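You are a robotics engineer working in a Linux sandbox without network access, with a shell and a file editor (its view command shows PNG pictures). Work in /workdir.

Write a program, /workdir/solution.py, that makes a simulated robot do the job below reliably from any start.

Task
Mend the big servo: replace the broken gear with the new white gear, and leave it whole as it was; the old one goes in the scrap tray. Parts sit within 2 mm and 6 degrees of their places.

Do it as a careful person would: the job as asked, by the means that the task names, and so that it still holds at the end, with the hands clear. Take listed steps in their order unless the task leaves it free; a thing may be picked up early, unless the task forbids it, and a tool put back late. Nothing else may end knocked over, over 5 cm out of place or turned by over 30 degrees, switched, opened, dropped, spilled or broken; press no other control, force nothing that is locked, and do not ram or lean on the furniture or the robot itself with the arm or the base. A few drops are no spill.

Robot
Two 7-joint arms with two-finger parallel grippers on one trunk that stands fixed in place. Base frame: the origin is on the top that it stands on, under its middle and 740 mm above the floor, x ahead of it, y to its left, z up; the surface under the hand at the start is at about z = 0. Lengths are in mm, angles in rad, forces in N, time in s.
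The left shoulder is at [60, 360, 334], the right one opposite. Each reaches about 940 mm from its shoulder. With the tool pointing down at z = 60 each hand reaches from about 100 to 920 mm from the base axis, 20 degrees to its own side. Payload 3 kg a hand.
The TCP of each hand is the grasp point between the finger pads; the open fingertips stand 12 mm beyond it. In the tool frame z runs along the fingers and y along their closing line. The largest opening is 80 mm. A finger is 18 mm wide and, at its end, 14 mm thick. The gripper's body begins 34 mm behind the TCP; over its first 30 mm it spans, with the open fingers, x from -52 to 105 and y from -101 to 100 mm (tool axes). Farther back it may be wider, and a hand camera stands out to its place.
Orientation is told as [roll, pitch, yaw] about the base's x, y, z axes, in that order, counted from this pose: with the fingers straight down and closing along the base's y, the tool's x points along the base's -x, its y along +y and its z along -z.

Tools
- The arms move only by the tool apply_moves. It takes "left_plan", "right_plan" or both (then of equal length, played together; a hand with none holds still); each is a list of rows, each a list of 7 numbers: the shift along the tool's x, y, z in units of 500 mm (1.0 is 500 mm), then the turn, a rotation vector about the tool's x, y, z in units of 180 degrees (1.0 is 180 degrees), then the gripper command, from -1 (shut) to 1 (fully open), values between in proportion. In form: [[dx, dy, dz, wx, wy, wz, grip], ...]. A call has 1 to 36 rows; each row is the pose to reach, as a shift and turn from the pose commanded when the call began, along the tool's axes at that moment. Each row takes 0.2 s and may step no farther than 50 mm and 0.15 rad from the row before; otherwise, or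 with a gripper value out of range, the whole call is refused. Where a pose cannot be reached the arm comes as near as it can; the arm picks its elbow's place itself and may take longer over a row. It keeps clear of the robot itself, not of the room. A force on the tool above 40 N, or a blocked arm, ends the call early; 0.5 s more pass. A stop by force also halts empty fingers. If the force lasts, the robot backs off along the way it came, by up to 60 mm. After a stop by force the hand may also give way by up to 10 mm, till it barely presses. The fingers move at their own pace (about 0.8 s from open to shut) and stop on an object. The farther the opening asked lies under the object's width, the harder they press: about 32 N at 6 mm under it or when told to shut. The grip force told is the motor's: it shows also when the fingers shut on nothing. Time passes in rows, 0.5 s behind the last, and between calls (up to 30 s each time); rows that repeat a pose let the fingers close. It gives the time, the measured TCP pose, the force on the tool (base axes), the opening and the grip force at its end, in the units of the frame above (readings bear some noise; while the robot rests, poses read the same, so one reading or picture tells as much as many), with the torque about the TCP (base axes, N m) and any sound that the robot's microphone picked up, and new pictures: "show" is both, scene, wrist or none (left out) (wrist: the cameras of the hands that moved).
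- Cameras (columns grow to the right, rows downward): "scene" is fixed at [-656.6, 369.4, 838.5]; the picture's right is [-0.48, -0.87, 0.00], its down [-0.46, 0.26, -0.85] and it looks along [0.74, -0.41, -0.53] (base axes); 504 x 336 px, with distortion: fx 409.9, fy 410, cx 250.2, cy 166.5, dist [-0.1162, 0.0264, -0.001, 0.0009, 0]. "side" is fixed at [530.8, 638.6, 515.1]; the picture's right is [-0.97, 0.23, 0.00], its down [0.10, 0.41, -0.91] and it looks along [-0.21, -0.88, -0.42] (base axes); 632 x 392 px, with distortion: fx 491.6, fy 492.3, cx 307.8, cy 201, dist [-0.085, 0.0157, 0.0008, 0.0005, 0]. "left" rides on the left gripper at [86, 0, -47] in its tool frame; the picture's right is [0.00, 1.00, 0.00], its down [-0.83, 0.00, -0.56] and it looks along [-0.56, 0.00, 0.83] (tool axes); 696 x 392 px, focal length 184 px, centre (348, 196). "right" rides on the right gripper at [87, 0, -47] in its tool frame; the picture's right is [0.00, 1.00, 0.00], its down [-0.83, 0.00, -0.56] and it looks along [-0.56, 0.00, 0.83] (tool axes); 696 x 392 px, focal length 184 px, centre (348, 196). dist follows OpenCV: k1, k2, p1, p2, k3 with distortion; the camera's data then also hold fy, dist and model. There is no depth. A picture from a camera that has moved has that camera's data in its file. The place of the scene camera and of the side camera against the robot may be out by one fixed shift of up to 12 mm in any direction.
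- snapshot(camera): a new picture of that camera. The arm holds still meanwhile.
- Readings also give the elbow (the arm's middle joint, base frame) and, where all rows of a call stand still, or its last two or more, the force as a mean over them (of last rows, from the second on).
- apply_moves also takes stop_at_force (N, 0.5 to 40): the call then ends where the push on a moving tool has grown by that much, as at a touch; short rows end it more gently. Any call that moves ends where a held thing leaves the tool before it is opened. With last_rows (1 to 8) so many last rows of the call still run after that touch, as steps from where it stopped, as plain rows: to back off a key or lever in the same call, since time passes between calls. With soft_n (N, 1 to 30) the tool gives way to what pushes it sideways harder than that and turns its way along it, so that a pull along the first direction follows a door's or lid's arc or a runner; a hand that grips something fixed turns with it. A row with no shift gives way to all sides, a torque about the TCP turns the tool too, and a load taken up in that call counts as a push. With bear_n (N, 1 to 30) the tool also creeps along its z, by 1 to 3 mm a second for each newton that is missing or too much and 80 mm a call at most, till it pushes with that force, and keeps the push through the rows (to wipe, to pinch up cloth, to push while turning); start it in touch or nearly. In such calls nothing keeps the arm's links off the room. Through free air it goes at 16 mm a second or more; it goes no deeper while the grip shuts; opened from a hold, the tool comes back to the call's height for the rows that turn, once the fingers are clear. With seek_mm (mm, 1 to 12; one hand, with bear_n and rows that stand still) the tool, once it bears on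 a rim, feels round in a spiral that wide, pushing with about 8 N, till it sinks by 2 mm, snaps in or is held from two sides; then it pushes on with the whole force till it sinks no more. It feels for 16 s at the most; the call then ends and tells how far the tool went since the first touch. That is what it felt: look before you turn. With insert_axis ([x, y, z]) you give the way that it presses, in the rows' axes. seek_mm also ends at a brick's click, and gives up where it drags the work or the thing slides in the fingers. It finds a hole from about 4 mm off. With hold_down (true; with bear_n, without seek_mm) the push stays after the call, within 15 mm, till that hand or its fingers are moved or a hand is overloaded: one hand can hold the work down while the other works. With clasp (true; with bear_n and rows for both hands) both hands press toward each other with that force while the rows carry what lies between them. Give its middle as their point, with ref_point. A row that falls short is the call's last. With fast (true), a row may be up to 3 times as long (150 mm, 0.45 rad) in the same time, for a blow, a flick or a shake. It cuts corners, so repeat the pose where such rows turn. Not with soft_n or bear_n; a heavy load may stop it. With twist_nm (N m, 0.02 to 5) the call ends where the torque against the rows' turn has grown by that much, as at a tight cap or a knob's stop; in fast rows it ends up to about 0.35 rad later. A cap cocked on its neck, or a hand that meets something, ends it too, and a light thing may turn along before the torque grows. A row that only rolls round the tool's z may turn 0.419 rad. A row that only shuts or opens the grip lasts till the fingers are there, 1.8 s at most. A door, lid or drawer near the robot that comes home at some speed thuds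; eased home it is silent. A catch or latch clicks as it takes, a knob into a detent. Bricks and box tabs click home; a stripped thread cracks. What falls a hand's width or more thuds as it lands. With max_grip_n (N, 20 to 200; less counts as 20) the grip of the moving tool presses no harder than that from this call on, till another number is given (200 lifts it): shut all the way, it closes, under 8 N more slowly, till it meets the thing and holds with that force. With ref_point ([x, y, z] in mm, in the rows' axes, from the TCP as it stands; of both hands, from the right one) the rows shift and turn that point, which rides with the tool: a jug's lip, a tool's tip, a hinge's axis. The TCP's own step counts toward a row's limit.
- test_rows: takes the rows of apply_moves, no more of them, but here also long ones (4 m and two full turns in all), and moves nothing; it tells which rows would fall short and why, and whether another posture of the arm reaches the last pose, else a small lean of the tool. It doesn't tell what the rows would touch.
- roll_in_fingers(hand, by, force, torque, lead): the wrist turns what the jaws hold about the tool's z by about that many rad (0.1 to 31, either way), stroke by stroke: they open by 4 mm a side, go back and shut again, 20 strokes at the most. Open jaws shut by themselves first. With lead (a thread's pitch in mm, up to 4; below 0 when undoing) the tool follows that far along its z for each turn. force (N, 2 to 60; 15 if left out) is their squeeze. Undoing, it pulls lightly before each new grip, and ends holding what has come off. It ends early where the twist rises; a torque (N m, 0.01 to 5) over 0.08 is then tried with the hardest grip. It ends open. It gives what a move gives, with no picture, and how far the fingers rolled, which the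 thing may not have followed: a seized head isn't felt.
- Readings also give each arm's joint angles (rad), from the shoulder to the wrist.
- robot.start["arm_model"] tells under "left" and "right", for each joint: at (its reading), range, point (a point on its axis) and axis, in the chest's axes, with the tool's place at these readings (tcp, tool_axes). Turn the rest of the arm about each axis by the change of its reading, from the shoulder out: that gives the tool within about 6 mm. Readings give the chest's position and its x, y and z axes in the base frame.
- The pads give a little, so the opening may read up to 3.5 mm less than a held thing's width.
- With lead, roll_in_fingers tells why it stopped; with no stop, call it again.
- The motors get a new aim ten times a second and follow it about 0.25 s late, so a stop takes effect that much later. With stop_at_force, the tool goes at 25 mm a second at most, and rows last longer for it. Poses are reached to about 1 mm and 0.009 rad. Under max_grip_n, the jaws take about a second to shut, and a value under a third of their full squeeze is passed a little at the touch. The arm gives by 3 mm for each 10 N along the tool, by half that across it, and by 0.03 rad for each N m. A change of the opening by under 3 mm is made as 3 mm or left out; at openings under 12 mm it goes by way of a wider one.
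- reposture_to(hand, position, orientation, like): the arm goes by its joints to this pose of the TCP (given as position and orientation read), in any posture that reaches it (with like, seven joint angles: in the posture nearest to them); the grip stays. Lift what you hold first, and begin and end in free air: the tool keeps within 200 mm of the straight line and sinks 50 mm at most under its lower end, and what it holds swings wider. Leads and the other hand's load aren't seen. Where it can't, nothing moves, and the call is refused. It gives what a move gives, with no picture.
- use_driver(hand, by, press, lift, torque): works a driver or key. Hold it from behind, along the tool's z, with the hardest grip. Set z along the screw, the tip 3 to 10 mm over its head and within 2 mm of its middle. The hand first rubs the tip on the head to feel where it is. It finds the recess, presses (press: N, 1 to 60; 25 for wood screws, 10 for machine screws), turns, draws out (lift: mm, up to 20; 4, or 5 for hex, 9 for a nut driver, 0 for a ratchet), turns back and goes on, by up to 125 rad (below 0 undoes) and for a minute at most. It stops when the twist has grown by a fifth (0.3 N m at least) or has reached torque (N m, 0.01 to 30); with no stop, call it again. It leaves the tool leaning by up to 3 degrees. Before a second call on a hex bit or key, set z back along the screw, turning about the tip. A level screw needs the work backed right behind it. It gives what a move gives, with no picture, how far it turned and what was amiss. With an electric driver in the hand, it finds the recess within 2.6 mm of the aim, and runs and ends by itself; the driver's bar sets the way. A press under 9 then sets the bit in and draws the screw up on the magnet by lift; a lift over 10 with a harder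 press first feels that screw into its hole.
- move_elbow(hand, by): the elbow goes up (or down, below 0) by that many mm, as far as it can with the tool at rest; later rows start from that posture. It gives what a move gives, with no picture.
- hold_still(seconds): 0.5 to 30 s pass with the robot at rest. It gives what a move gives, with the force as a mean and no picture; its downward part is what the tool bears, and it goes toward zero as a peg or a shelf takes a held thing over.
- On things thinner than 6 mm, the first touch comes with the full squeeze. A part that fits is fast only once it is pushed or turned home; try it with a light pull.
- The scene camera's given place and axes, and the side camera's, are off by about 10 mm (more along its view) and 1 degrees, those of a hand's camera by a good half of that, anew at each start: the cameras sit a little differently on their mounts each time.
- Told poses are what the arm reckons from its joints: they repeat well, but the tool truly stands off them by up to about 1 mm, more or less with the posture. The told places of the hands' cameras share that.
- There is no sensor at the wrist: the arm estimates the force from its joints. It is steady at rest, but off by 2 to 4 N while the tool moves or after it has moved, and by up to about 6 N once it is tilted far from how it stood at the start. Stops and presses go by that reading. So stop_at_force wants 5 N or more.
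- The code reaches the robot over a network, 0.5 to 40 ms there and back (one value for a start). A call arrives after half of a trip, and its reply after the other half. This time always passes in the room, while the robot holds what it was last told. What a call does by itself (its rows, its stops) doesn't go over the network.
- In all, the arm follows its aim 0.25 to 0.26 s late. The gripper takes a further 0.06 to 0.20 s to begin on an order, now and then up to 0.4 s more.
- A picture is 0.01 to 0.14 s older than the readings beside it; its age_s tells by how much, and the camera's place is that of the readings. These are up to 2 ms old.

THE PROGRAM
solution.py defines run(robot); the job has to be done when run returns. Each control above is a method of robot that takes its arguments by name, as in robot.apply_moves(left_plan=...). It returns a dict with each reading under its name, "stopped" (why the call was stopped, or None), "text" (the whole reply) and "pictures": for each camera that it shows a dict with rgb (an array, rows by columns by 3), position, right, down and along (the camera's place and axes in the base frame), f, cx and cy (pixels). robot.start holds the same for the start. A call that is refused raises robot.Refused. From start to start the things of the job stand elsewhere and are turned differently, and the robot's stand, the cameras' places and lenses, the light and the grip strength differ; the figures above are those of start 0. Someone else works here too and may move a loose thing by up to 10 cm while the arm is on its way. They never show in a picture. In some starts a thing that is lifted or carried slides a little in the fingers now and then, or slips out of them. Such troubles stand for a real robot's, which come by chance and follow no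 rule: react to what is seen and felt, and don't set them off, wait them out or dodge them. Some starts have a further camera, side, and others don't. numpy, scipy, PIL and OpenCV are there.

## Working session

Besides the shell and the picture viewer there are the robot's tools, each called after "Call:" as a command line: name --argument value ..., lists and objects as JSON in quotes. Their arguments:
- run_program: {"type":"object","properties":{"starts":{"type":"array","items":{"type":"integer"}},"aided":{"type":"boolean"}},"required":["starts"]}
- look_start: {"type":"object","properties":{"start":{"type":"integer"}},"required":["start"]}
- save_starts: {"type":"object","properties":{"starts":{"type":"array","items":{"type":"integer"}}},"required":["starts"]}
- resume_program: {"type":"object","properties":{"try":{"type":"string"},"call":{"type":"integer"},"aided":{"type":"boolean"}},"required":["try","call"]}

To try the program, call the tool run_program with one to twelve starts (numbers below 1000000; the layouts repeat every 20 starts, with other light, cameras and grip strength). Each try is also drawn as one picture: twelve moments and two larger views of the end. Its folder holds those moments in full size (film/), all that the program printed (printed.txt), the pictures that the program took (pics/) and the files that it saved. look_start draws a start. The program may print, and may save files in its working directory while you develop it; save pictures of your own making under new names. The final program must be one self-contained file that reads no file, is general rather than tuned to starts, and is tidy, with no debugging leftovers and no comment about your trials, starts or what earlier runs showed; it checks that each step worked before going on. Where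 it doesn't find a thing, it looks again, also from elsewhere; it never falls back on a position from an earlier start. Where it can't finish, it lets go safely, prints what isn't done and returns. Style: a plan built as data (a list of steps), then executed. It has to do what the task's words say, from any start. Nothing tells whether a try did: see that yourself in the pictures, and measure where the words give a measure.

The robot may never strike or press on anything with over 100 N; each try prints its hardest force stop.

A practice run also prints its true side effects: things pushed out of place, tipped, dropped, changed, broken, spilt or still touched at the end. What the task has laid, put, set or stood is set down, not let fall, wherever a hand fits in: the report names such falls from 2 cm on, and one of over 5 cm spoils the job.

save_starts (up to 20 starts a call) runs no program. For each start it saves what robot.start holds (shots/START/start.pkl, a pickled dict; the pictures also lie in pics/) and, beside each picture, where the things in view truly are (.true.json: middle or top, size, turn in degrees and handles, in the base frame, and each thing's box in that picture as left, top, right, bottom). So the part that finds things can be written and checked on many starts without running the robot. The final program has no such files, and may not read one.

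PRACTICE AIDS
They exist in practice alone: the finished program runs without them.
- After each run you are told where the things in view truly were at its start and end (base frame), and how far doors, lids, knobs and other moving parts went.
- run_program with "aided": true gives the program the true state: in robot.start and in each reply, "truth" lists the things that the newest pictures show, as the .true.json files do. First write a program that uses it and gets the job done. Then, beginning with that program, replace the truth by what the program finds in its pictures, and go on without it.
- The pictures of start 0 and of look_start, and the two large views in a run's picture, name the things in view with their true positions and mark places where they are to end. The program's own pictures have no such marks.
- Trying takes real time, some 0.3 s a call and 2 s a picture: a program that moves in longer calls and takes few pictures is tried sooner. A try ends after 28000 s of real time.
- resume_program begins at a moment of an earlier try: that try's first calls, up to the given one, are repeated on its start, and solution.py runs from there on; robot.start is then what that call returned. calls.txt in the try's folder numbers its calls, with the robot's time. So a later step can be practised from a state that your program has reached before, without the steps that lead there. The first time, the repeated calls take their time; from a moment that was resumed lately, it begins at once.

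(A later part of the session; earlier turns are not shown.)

Call:
run_program --starts '[545,546,547,548,549,550,551,552,553,554,555,556]' --aided true

```text
start 545: the program ran to its end; ended at 554 s after 556 calls; force stops 0; side effects: none; picture: runs/066_start545/film.png
truly, at the start (base frame, mm): white gear middle [228.0, 162.0, 11.0], turned -97.0 degrees; gear cover middle [253.0, 0.0, 63.0], turned -90.0 degrees; servo disc middle [253.0, -17.0, 84.0], turned -90.0 degrees; scrap tray top [173.0, -209.0, 4.0], turned -80.0 degrees; servo leaflet middle [531.0, -56.0, 133.0], turned -104.0 degrees
truly, at the end (base frame, mm): white gear middle [253.0, -17.0, 58.0], turned -98.0 degrees; gear cover middle [253.0, 0.0, 63.0], turned -90.0 degrees; servo disc middle [253.0, -17.0, 84.0], turned -90.0 degrees; scrap tray top [173.0, -209.0, 4.0], turned -80.0 degrees; number six rib middle [487.0, 433.0, 18.0], turned -180.0 degrees
calls 442 cpu 9 setbacks 0 | [442] The servo is mended.

start 546: the program ran to its end; ended at 576 s after 596 calls; force stops 0; side effects: none; picture: runs/066_start546/film.png
truly, at the start (base frame, mm): white gear middle [257.0, 199.0, 11.0], turned -99.0 degrees; gear cover middle [253.0, 50.0, 63.0], turned -90.0 degrees; servo disc middle [253.0, 33.0, 84.0], turned -90.0 degrees; scrap tray top [273.0, -92.0, 4.0], turned -106.0 degrees; servo leaflet middle [518.0, -78.0, 133.0], turned -71.0 degrees; number six rib middle [487.0, 483.0, 18.0], turned -180.0 degrees; number three rib middle [454.0, 476.0, 18.0], turned -180.0 degrees; number eight rib middle [421.0, 487.0, 18.0], turned -180.0 degrees; number one rib middle [388.0, 472.0, 18.0], turned -180.0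 degrees; number five rib middle [355.0, 481.0, 18.0], turned -180.0 degrees; number nine rib middle [322.0, 490.0, 18.0], turned -180.0 degrees
truly, at the end (base frame, mm): white gear middle [253.0, 33.0, 58.0], turned -30.0 degrees; gear cover middle [253.0, 50.0, 63.0], turned -90.0 degrees; servo disc middle [253.0, 33.0, 84.0], turned -90.0 degrees; broken gear middle [274.0, -93.0, 9.0], turned -46.0 degrees; scrap tray top [273.0, -92.0, 4.0], turned -106.0 degrees
calls 484 cpu 10 setbacks 0 | [484] The servo is mended.

start 547: the program ran to its end; ended at 615 s after 620 calls; force stops 0; side effects: none; picture: runs/066_start547/film.png
truly, at the start (base frame, mm): white gear middle [232.0, 224.0, 15.0], turned -97.0 degrees; gear cover middle [253.0, 50.0, 63.0], turned -90.0 degrees; servo disc middle [253.0, 33.0, 84.0], turned -90.0 degrees; scrap tray top [289.0, -88.0, 4.0], turned 107.0 degrees; servo leaflet middle [527.0, -9.0, 133.0], turned -87.0 degrees; number three rib middle [454.0, 476.0, 18.0], turned -180.0 degrees; number six rib middle [487.0, 483.0, 18.0], turned -180.0 degrees; number eight rib middle [421.0, 487.0, 18.0], turned -180.0 degrees; number one rib middle [388.0, 472.0, 18.0], turned -180.0 degrees; number five rib middle [355.0, 481.0, 18.0], turned -180.0 degrees; number nine rib middle [322.0, 490.0, 18.0], turned -180.0 degrees; number two rib middle [289.0, 474.0, 18.0], turned -180.0 degrees
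truly, at the end (base frame, mm): white gear middle [253.0, 33.0, 58.0], turned -96.0 degrees; gear cover middle [253.0, 50.0, 63.0], turned -90.0 degrees; servo disc middle [253.0, 33.0, 84.0], turned -91.0 degrees; broken gear middle [288.0, -87.0, 9.0], turned 155.0 degrees; scrap tray top [289.0, -88.0, 4.0], turned 107.0 degrees
calls 487 cpu 10 setbacks 0 | [487] The servo is mended.

start 548: the program ran to its end; ended at 558 s after 600 calls; force stops 0; side effects: none; picture: runs/066_start548/film.png
truly, at the start (base frame, mm): white gear middle [217.0, 238.0, 15.0], turned -92.0 degrees; gear cover middle [253.0, 50.0, 63.0], turned -90.0 degrees; servo disc middle [253.0, 33.0, 84.0], turned -90.0 degrees; scrap tray top [268.0, -113.0, 4.0], turned -163.0 degrees; servo leaflet middle [556.0, -49.0, 133.0], turned -87.0 degrees; number six rib middle [487.0, 483.0, 18.0], turned -180.0 degrees; number three rib middle [454.0, 476.0, 18.0], turned 180.0 degrees; number eight rib middle [421.0, 487.0, 18.0], turned -180.0 degrees; number one rib middle [388.0, 471.0, 18.0], turned 180.0 degrees
truly, at the end (base frame, mm): white gear middle [253.0, 33.0, 58.0], turned -92.0 degrees; gear cover middle [253.0, 50.0, 63.0], turned -90.0 degrees; servo disc middle [253.0, 33.0, 84.0], turned -90.0 degrees; broken gear middle [269.0, -114.0, 9.0], turned -73.0 degrees; scrap tray top [268.0, -113.0, 4.0], turned -163.0 degrees
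calls 481 cpu 9 setbacks 0 | [481] The servo is mended.

start 549: the program ran to its end; ended at 623 s after 615 calls; force stops 0; side effects: none; picture: runs/066_start549/film.png
truly, at the start (base frame, mm): white gear middle [255.0, 143.0, 15.0], turned -65.0 degrees; gear cover middle [203.0, 0.0, 63.0], turned -90.0 degrees; servo disc middle [203.0, -17.0, 84.0], turned -90.0 degrees; scrap tray top [148.0, -212.0, 4.0], turned -78.0 degrees; servo leaflet middle [460.0, -32.0, 133.0], turned -96.0 degrees
truly, at the end (base frame, mm): white gear middle [203.0, -17.0, 58.0], turned -65.0 degrees; gear cover middle [203.0, 0.0, 63.0], turned -90.0 degrees; servo disc middle [203.0, -17.0, 84.0], turned -90.0 degrees; broken gear middle [148.0, -212.0, 9.0], turned -138.0 degrees; scrap tray top [148.0, -212.0, 4.0], turned -78.0 degrees
calls 490 cpu 12 setbacks 0 | [490] The servo is mended.

start 550: the program ran to its end; ended at 547 s after 563 calls; force stops 0; side effects: none; picture: runs/066_start550/film.png
truly, at the start (base frame, mm): white gear middle [182.0, 217.0, 11.0], turned -105.0 degrees; gear cover middle [203.0, 50.0, 63.0], turned -90.0 degrees; servo disc middle [203.0, 33.0, 84.0], turned -90.0 degrees; scrap tray top [310.0, -43.0, 4.0], turned -68.0 degrees; servo leaflet middle [507.0, -69.0, 133.0], turned -96.0 degrees; scrap tray middle [310.0, -43.0, 10.0], turned -68.0 degrees; number six rib middle [437.0, 483.0, 18.0], turned -180.0 degrees; number three rib middle [404.0, 476.0, 18.0], turned -180.0 degrees; number eight rib middle [371.0, 487.0, 18.0], turned -180.0 degrees; number one rib middle [338.0, 472.0, 18.0], turned -180.0 degrees; number five rib middle [305.0, 481.0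, 18.0], turned -180.0 degrees; number nine rib middle [272.0, 490.0, 18.0], turned -180.0 degrees
truly, at the end (base frame, mm): white gear middle [203.0, 33.0, 58.0], turned -106.0 degrees; gear cover middle [203.0, 50.0, 63.0], turned -90.0 degrees; servo disc middle [203.0, 33.0, 84.0], turned -90.0 degrees; broken gear middle [317.0, -39.0, 9.0], turned -158.0 degrees; scrap tray top [310.0, -42.0, 4.0], turned -68.0 degrees
calls 445 cpu 10 setbacks 0 | [445] The servo is mended.

start 551: the program ran to its end; ended at 538 s after 560 calls; force stops 0; side effects: none; picture: runs/066_start551/film.png
truly, at the start (base frame, mm): white gear middle [254.0, 210.0, 11.0], turned -113.0 degrees; gear cover middle [253.0, 50.0, 63.0], turned -90.0 degrees; servo disc middle [253.0, 33.0, 84.0], turned -90.0 degrees; scrap tray top [318.0, -134.0, 4.0], turned -78.0 degrees; servo leaflet middle [519.0, -68.0, 133.0], turned -101.0 degrees; scrap tray middle [318.0, -134.0, 10.0], turned -78.0 degrees; number three rib middle [454.0, 476.0, 18.0], turned -180.0 degrees; number six rib middle [487.0, 483.0, 18.0], turned -180.0 degrees; number one rib middle [388.0, 472.0, 18.0], turned -180.0 degrees
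truly, at the end (base frame, mm): white gear middle [253.0, 33.0, 58.0], turned -106.0 degrees; gear cover middle [253.0, 50.0, 63.0], turned -90.0 degrees; servo disc middle [253.0, 33.0, 84.0], turned -90.0 degrees; broken gear middle [317.0, -134.0, 9.0], turned -168.0 degrees; scrap tray top [318.0, -134.0, 4.0], turned -78.0 degrees
calls 444 cpu 9 setbacks 0 | [444] The servo is mended.

start 552: the program ran to its end; ended at 584 s after 601 calls; force stops 0; side effects: none; picture: runs/066_start552/film.png
truly, at the start (base frame, mm): white gear middle [304.0, 239.0, 15.0], turned -84.0 degrees; gear cover middle [253.0, 50.0, 63.0], turned -90.0 degrees; servo disc middle [253.0, 33.0, 84.0], turned -90.0 degrees; scrap tray top [337.0, -43.0, 4.0], turned -151.0 degrees; servo leaflet middle [537.0, 100.0, 133.0], turned -95.0 degrees; number three rib middle [454.0, 476.0, 18.0], turned 180.0 degrees; number six rib middle [487.0, 483.0, 18.0], turned -180.0 degrees; number eight rib middle [421.0, 487.0, 18.0], turned -180.0 degrees; number one rib middle [388.0, 471.0, 18.0], turned 180.0 degrees; number five rib middle [355.0, 480.0, 18.0], turned -180.0 degrees; number nine rib middle [322.0, 489.0, 18.0], turned -180.0 degrees; number two rib middle [289.0, 474.0, 18.0], turned -180.0 degrees
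truly, at the end (base frame, mm): white gear middle [253.0, 33.0, 58.0], turned -84.0 degrees; gear cover middle [253.0, 50.0, 63.0], turned -90.0 degrees; servo disc middle [253.0, 33.0, 84.0], turned -90.0 degrees; broken gear middle [335.0, -37.0, 9.0], turned -46.0 degrees; scrap tray top [337.0, -43.0, 4.0], turned -151.0 degrees
calls 482 cpu 11 setbacks 0 | [482] The servo is mended.

start 553: the program ran to its end; ended at 752 s after 742 calls; force stops 0; side effects: none; picture: runs/066_start553/film.png
truly, at the start (base frame, mm): white gear middle [233.0, 222.0, 15.0], turned -77.0 degrees; gear cover middle [253.0, 50.0, 63.0], turned -90.0 degrees; servo disc middle [253.0, 33.0, 84.0], turned -90.0 degrees; scrap tray top [188.0, -119.0, 4.0], turned -80.0 degrees; servo leaflet middle [534.0, 105.0, 133.0], turned -105.0 degrees; number six rib middle [487.0, 483.0, 18.0], turned -180.0 degrees; number three rib middle [454.0, 476.0, 18.0], turned 180.0 degrees; number eight rib middle [421.0, 487.0, 18.0], turned -180.0 degrees; number one rib middle [388.0, 471.0, 18.0], turned 180.0 degrees; number five rib middle [355.0, 480.0, 18.0], turned -180.0 degrees; number nine rib middle [322.0, 489.0, 18.0], turned -180.0 degrees
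truly, at the end (base frame, mm): white gear middle [253.0, 33.0, 58.0], turned -76.0 degrees; gear cover middle [253.0, 50.0, 63.0], turned -90.0 degrees; servo disc middle [253.0, 33.0, 84.0], turned -91.0 degrees; broken gear middle [188.0, -119.0, 9.0], turned 16.0 degrees; scrap tray top [188.0, -119.0, 4.0], turned -80.0 degrees
calls 592 cpu 14 setbacks 1 | [592] The servo is mended.

start 554: the program ran to its end; ended at 574 s after 572 calls; force stops 0; side effects: none; picture: runs/066_start554/film.png
truly, at the start (base frame, mm): white gear middle [267.0, 232.0, 11.0], turned -102.0 degrees; gear cover middle [253.0, 50.0, 63.0], turned -90.0 degrees; servo disc middle [253.0, 33.0, 84.0], turned -90.0 degrees; scrap tray top [256.0, -114.0, 4.0], turned -64.0 degrees; servo leaflet middle [509.0, 36.0, 133.0], turned -96.0 degrees; number six rib middle [487.0, 483.0, 18.0], turned -180.0 degrees; number three rib middle [454.0, 476.0, 18.0], turned 180.0 degrees; number eight rib middle [421.0, 487.0, 18.0], turned -180.0 degrees; number one rib middle [388.0, 471.0, 18.0], turned 180.0 degrees; number five rib middle [355.0, 480.0, 18.0], turned -180.0 degrees; number nine rib middle [322.0, 489.0, 18.0], turned -180.0 degrees; number two rib middle [289.0, 474.0, 18.0], turned -180.0 degrees; number seven rib middle [256.0, 485.0, 18.0], turned -180.0 degrees
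truly, at the end (base frame, mm): white gear middle [253.0, 33.0, 58.0], turned -42.0 degrees; gear cover middle [253.0, 50.0, 63.0], turned -90.0 degrees; servo disc middle [253.0, 33.0, 84.0], turned -90.0 degrees; broken gear middle [256.0, -114.0, 9.0], turned -158.0 degrees; scrap tray top [256.0, -114.0, 4.0], turned -64.0 degrees
calls 456 cpu 10 setbacks 0 | [456] The servo is mended.

start 555: the program ran to its end; ended at 695 s after 693 calls; force stops 0; side effects: none; picture: runs/066_start555/film.png
truly, at the start (base frame, mm): white gear middle [243.0, 225.0, 15.0], turned -57.0 degrees; gear cover middle [253.0, 50.0, 63.0], turned -90.0 degrees; servo disc middle [253.0, 33.0, 84.0], turned -90.0 degrees; scrap tray top [241.0, -187.0, 4.0], turned -91.0 degrees; servo leaflet middle [517.0, -39.0, 133.0], turned -101.0 degrees; number six rib middle [487.0, 483.0, 18.0], turned -180.0 degrees; scrap tray middle [241.0, -187.0, 10.0], turned -91.0 degrees; number three rib middle [454.0, 476.0, 18.0], turned 180.0 degrees; number eight rib middle [421.0, 487.0, 18.0], turned -180.0 degrees; number one rib middle [388.0, 471.0, 18.0], turned 180.0 degrees
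truly, at the end (base frame, mm): white gear middle [253.0, 33.0, 58.0], turned -55.0 degrees; gear cover middle [253.0, 50.0, 63.0], turned -90.0 degrees; servo disc middle [253.0, 33.0, 84.0], turned -90.0 degrees; broken gear middle [242.0, -187.0, 9.0], turned 178.0 degrees; scrap tray top [241.0, -187.0, 4.0], turned -91.0 degrees
calls 549 cpu 13 setbacks 1 | [549] The servo is mended.

start 556: the program ran to its end; ended at 640 s after 627 calls; force stops 0; side effects: none; picture: runs/066_start556/film.png
truly, at the start (base frame, mm): white gear middle [273.0, 236.0, 16.0], turned -88.0 degrees; gear cover middle [253.0, 50.0, 63.0], turned -90.0 degrees; servo disc middle [253.0, 33.0, 84.0], turned -90.0 degrees; scrap tray top [275.0, -108.0, 4.0], turned 162.0 degrees; servo leaflet middle [477.0, 5.0, 133.0], turned -98.0 degrees; scrap tray middle [275.0, -108.0, 10.0], turned 162.0 degrees; number six rib middle [487.0, 483.0, 18.0], turned -180.0 degrees; number three rib middle [454.0, 476.0, 18.0], turned 180.0 degrees
truly, at the end (base frame, mm): white gear middle [253.0, 33.0, 58.0], turned -133.0 degrees; gear cover middle [253.0, 50.0, 63.0], turned -90.0 degrees; servo disc middle [253.0, 33.0, 84.0], turned -91.0 degrees; broken gear middle [275.0, -109.0, 9.0], turned -154.0 degrees; scrap tray top [275.0, -108.0, 4.0], turned 162.0 degrees
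calls 504 cpu 11 setbacks 0 | [504] The servo is mended.
```

```bash
cd /workdir && cat dev/build.sh && wc -l src/*.py
```

```text
#!/bin/bash
cd /workdir; cat src/[a-z]_*.py "$@" > solution.py; python3 -m py_compile solution.py && wc -l solution.py
   84 src/a_head.py
  272 src/b_hand.py
  265 src/c_vision.py
  231 src/d_things.py
  635 src/e_job.py
 1487 total
```

```bash
cd /workdir && cat src/a_head.py src/b_hand.py
```

```text
"""Mend the big servo: swap its broken gear for the new white one.

The right hand and its camera do the job; the left hand helps where the right one does not reach.
Lengths are in mm, angles in rad, forces in N. A pose is (x, y, z, tilt about x, tilt about y, yaw)
of a thing's underside; an aim is (position, axes) of a hand's tool.
"""
import contextlib
import itertools
import math
from dataclasses import dataclass

import cv2
import numpy as np
from scipy.optimize import least_squares
from scipy.spatial import cKDTree
from scipy.spatial.transform import Rotation

X, Y, Z, TILT_X, TILT_Y, YAW = range(6)
UP = np.array([0.0, 0.0, 1.0])


class Trouble(Exception):
    """A step cannot be finished."""


class Setback(Trouble):
    """A step went wrong, but may be tried again."""


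# ---------------------------------------------------------------- geometry

def turn(x=0.0, y=0.0, z=0.0):
    return Rotation.from_rotvec([x, y, z]).as_matrix()


def wrap(angle):
    return (angle + math.pi) % (2 * math.pi) - math.pi


def level_pose(x, y, z=0.0, yaw=0.0):
    return np.array([x, y, z, 0.0, 0.0, yaw])


def axes_of(pose):
    return turn(pose[TILT_X], pose[TILT_Y]) @ turn(z=pose[YAW])


def placed(points, pose):
    return points @ axes_of(pose).T + pose[:3]


def within(points, pose, size):
    """Which points lie over a rectangle."""
    return (np.abs((points - pose[:3]) @ axes_of(pose))[..., :2] < np.array(size) / 2).all(-1)


def rings(radius, *heights, count=48):
    angle = np.linspace(0, 2 * math.pi, count, endpoint=False)
    return np.vstack([np.c_[radius * np.cos(angle), radius * np.sin(angle), np.full(count, z)] for z in heights])


def lattice(xs, ys, *zs):
    return np.stack(np.meshgrid(xs, ys, zs, indexing="ij"), -1).reshape(-1, 3).astype(float)


def slab(length, width, height, pitch=6.0):
    return lattice(*(np.linspace(-side / 2, side / 2, math.ceil(side / pitch) + 1) for side in (length, width)), height)


def frame(length, width, height):
    points = slab(length, width, height, 4.0)
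    return points[(np.abs(points[:, 0]) > length / 2 - 1) | (np.abs(points[:, 1]) > width / 2 - 1)]


def rounded(length, width, radius, height):
    x, y = length / 2 - radius, width / 2 - radius
    return np.vstack([rings(radius, 0, count=16) + corner for corner in lattice((-x, x), (-y, y), height)])


def grid_round(point, reach, pitch):
    span = np.arange(-reach, reach + pitch / 2, pitch)
    return lattice(span, span, 0).reshape(len(span), len(span), 3) + point


# ---------------------------------------------------------------- the hands

TOOL_DOWN = np.diag([-1.0, 1.0, -1.0])
FINGERTIP = 12.0                            # beyond the tool's point
CAMERA = np.array([87.0, 0.0, -47.0])       # in the tool's axes
CORNERS = np.vstack([lattice((-52, 52), (-101, 101), -34), lattice(105, (-35, 35), -34)])   # of the gripper's body
WIDEST, GRIP_FORCE = 80.0, 40
WRIST_HEIGHT = 207.0                        # behind the tool's point
NEAREST, FARTHEST = 270.0, 770.0            # of the wrist from the shoulder
SIDE_ROOM, FRONT_ROOM = 145.0, 605.0        # how far an arm may stand out beside and ahead of its shoulder
REST = np.array([480.0, 0.0, 120.0])        # of the tool from the shoulder
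MEETING = np.array([305.0, 0.0, 220.0])     # where one hand passes a part to the other
BALL = 55.0                                 # radius of the balls that stand for the elbow and the wrist
ROOM = 10.0                                 # kept round a hand on its way


def pointing(yaw, lean=0.0):
    """Tool axes that close across the given yaw; a lean above 0 lifts the camera's side."""
    return turn(z=yaw) @ turn(y=lean) @ TOOL_DOWN


def yaw_of(axes):
    return math.atan2(-axes[0, 1], axes[1, 1])


def raised(aim, by):
    return aim[0] + by * UP, aim[1]


def backed(aim, by):
    return aim[0] - by * aim[1][:, Z], aim[1]


def top_of(aims):
    return max(position[Z] for position, _ in aims)


class Arm:
    """The joints and links of one arm, after the robot's own model of them."""

    def __init__(self, model, chest):
        self.zero, self.limits = np.array(model["at"]), np.array(model["range"])
        self.points, self.hinges = np.array(model["point"]) + chest, np.array(model["axis"])
        self.tool = np.array(model["tcp"]) + chest, np.array(model["tool_axes"]).T

    def skeleton(self, joints):
        """A point on the axis of each joint, these axes, and the tool's aim."""
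        place, axes, points, hinges = np.zeros(3), np.eye(3), [], []
        spins = Rotation.from_rotvec(self.hinges * (joints - self.zero)[:, None]).as_matrix()
        for spin, point, hinge in zip(spins, self.points, self.hinges):
            points.append(place + axes @ point)
            hinges.append(axes @ hinge)
            place, axes = place + axes @ (point - spin @ point), axes @ spin
        return np.array(points), np.array(hinges), (place + axes @ self.tool[0], axes @ self.tool[1])

    def follow(self, joints, aims, swivel=True):
        """The joint angles at each aim, each time with the least change; the upper arm may be kept from swivelling."""
        for position, axes in aims:
            for _ in range(6):
                points, hinges, tool = self.skeleton(joints)
                miss = np.r_[(position - tool[0]) / 1000, Rotation.from_matrix(axes @ tool[1].T).as_rotvec()]
                if np.linalg.norm(miss) < 0.002:
                    break
                rates = np.c_[np.cross(hinges, tool[0] - points) / 1000, hinges].T * [1, 1, swivel, 1, 1, 1, 1]
                joints = joints + rates.T @ np.linalg.solve(rates @ rates.T + 1e-3 * np.eye(6), miss)
            yield joints

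    def to_upright(self, joints, aim):
        """The postures, a short step apart, that bring the elbow into the arm's plane while the tool stays."""
        count = round(abs(joints[2]) / 0.25 + 0.3)
        step = joints[2] / max(count, 1) * np.array([1, 0, -1, 0, 0, 0, 0])
        postures = [joints]
        for _ in range(count):
            postures += self.follow(postures[-1] + step, [aim], swivel=False)
        return postures

    def at_ease(self, joints, points=()):
        """Whether a posture is nearly upright, off the joints' stops, not about to flip the wrist over, and clear of
        the walls and of some points."""
        (shoulder, _, _, elbow, _, wrist, _), hinges, (position, axes) = self.skeleton(joints)
        balls = np.array([elbow + 57 * hinges[3], elbow - 57 * hinges[3], (elbow + 2 * wrist) / 3,
                          wrist, wrist - 60 * hinges[5]])
        outward = np.array([1, np.sign(shoulder[Y]), 0])
        outline = np.vstack([balls + BALL * outward, position + CORNERS @ axes.T])
        return abs(joints[2]) < 0.7 and ((joints[:, None] - self.limits) * [1, -1] > 0.02).all() \
            and (abs(joints[4]) < 1.4 or joints[5] > 0.4) \
            and (((outline - shoulder) * outward)[:, :2] < [FRONT_ROOM, SIDE_ROOM]).all() \
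            and np.linalg.norm(balls[:, None] - np.reshape(points, (-1, 3)), axis=-1).min(initial=1000) > BALL + ROOM


class Hand:
    """One arm with its gripper and its camera."""

    def __init__(self, robot, side):
        self.robot, self.side, self.reply = robot, side, robot.start
        self.outward = 1 if side == "left" else -1
        self.arm = Arm(robot.start["arm_model"][side], robot.start["chest position"])
        self.shoulder = self.arm.points[0, :2]
        self.resting = self.arm.points[0] + REST, pointing(0)
        self.hanging = MEETING, pointing(-self.outward)
        self.facing = MEETING, turn(x=-self.outward * math.pi / 2) @ pointing(-math.pi / 4)     # jaws crosswise
        self.opening = min(WIDEST, self.width)
        self.aim = self.position, self.axes
        self.mount = np.zeros(6)    # shift and turn of the camera from its told place
        self.heard = ""

    @property
    def position(self):
        return np.array(self.reply[self.side + "_position"], float)

    @property
    def axes(self):
        return Rotation.from_euler("xyz", self.reply[self.side + "_orientation"]).as_matrix() @ TOOL_DOWN

    @property
    def joints(self):
        return np.array(self.reply[self.side + "_joint angles"], float)

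    @property
    def force(self):
        return np.array(self.reply[self.side + "_contact_force"], float)

    @property
    def width(self):
        return self.reply[self.side + "_gripper_width"]

    def polar(self, position, axes):
        """Radius and bearing from the shoulder, height, and the wrist's turn from the middle of its range."""
        x, y = position[:2] - self.shoulder
        bearing = math.atan2(y, x)
        return np.array([math.hypot(x, y), bearing, position[2],
                         wrap(yaw_of(axes) - bearing + self.outward * math.pi / 4)])

    def across(self, pose):
        """The yaw at which the hand closes across a thing with its wrist most at ease."""
        return min(pose[YAW] + np.array([0, math.pi]), key=lambda yaw: abs(self.polar(pose[:3], pointing(yaw))[3]))

    def leeway(self, point):
        """How far a point lies inside the area that the wrist can work over."""
        x, y = point[:2] - self.shoulder
        radius = math.hypot(x, y)
        return min(radius - NEAREST, FARTHEST - radius, FRONT_ROOM - 90 - x, SIDE_ROOM - 110 - self.outward * y)

    def comfortable(self, aim):
        """A quick judgement of whether the arm can work at an aim."""
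        wrist = backed(aim, WRIST_HEIGHT)[0]
        return self.leeway(wrist) > 0 and abs(self.polar(wrist, aim[1])[3]) < 2.75

    def drawn_in(self, aim):
        """The aim at the same bearing that takes least room: near the shoulder, with the narrow side outward."""
        bearing = self.polar(*aim)[1]
        inner = self.shoulder + (NEAREST + 40) * np.array([math.cos(bearing), math.sin(bearing)])
        return np.r_[inner, aim[0][Z]], turn(z=wrap(2 * (bearing - yaw_of(aim[1]))) / 2) @ aim[1]

    def path(self, start, goal, step):
        """Aims on the way to the goal: round the shoulder, and never past the wrist's stop."""
        first = self.polar(*start)
        change = self.polar(*goal) - first
        spin = change[1] + change[3]
        tip = Rotation.from_matrix(turn(z=-spin) @ goal[1] @ start[1].T).as_rotvec()
        length = math.hypot(change[0], change[2], change[1] * (first[0] + max(change[0], 0)))
        count = max(1, math.ceil(length / step), math.ceil((abs(spin) + np.linalg.norm(tip)) / 0.13))
        aims = []
        for share in np.arange(1, count + 1) / count:
            radius, bearing, z, _ = first + share * change
            position = np.r_[self.shoulder + radius * np.array([math.cos(bearing), math.sin(bearing)]), z]
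            aims.append((position, turn(z=share * spin) @ turn(*share * tip) @ start[1]))
        return aims

    def rows(self, aims):
        position, axes = self.aim
        rows, last = [], np.zeros(3)
        for place, facing in aims:
            spin = Rotation.from_matrix(axes.T @ facing).as_rotvec()
            if np.linalg.norm(spin - last) > math.pi:    # past half a turn
                spin *= 1 - 2 * math.pi / np.linalg.norm(spin)
            rows.append(np.r_[(place - position) @ axes / 500, spin / math.pi, 2 * self.opening / WIDEST - 1].tolist())
            last = spin
        return {self.side + "_plan": rows}

    def reaches(self, aims, points):
        """Whether the arm can pass through some aims, clear of some points and of the robot itself."""
        aims = aims[::-1][::math.ceil(len(aims) / 34)][::-1]
        postures = self.arm.follow(self.arm.to_upright(self.joints, self.aim)[-1], [self.aim, *aims], swivel=False)
        eases = [self.arm.at_ease(joints, points) for joints in postures]
        try:
            return eases[-1] and eases == sorted(eases) \
                and "every row is in reach" in self.robot.test_rows(**self.rows(aims))["text"]
        except self.robot.Refused:
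            return False

    def play(self, aims, **limits):
        self.reply = self.robot.apply_moves(**self.rows(aims), **limits)
        self.heard += self.reply["text"]
        arrived = not self.reply["stopped"] and "out of reach" not in self.reply["text"] \
            and np.linalg.norm(aims[-1][0] - self.position) < 14
        self.aim = aims[-1] if arrived else (self.position, self.axes)
        return arrived

    def easy_stretch(self, aims):
        """How many of the aims the arm passes before its elbow has drifted too far."""
        return len(list(itertools.takewhile(self.arm.at_ease, self.arm.follow(self.joints, aims))))

    def raise_elbow(self):
        position, axes = self.aim
        orientation = Rotation.from_matrix(axes @ TOOL_DOWN).as_euler("xyz")
        with contextlib.suppress(self.robot.Refused):
            for joints in self.arm.to_upright(self.joints, self.aim)[1:]:
                self.reply = self.robot.reposture_to(hand=self.side, position=position.tolist(),
                                                     orientation=orientation.tolist(), like=joints.tolist())

    def travel(self, aims):
        """Pass through some aims. False if the arm was stopped or fell short."""
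        while aims:
            if not self.easy_stretch(aims[:1]):
                self.raise_elbow()
            count = max(1, self.easy_stretch(aims[:16]))
            if not self.play(aims[:count]):
                return False
            aims = aims[count:]
        return True

    def tip_to(self, goal):
        """Go straight to an aim at which the tool is tipped quite differently."""
        position, axes = self.aim
        spin = Rotation.from_matrix(goal[1] @ axes.T).as_rotvec()
        return self.travel([(position + share * (goal[0] - position), turn(*share * spin) @ axes)
                            for share in np.arange(1, 31) / 30])

    def move(self, goal, step, **limits):
        aims = self.path(self.aim, goal, step)
        return all(self.play(aims[first:first + 22], **limits) for first in range(0, len(aims), 22))

    def rise(self, by, step=12.0):
        return self.move(raised(self.aim, by), step)

    def settle(self, goal):
        """Go to an aim close by in free air, and make up for what the joints stick."""
        arrived = self.move((self.aim[0] + goal[0] - self.position, goal[1] @ self.axes.T @ self.aim[1]), 3.0)
        for _ in range(4):
            miss = goal[0] - self.position
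            if not arrived or (np.abs(miss[:2]).max() < 0.2 and abs(miss[2]) < 0.4):
                break
            arrived = self.move((self.aim[0] + 0.8 * miss, self.aim[1]), 3.0)
        return arrived

    def lower(self, z):
        """Let the tool down in short steps until it is at z or something bears it; gives the height left."""
        sag, lag = self.position[Z] - self.aim[0][Z], 0.0
        while self.aim[0][Z] + sag > z + 0.1 or lag > 1.4:
            moved = self.rise(-1.0 if lag > 1 else max(-2.1, z - sag - self.aim[0][Z]), step=0.71)
            height = self.position[Z]
            lag = height - self.aim[0][Z] - sag
            if not moved or lag > 2.4:
                self.rise(lag)
                return height - z
        return 0.0

    def relax(self):
        """Stop pushing on what is held."""
        self.move((self.position, self.axes), 3.0)

    def set_jaws(self, opening):
        opening = min(opening, WIDEST)
        if opening != self.opening:
            self.opening = opening
            self.play([self.aim] * 3, max_grip_n=GRIP_FORCE)

    def look(self):
        return View(self.robot.snapshot(camera=self.side)["pictures"][self.side], self)
```

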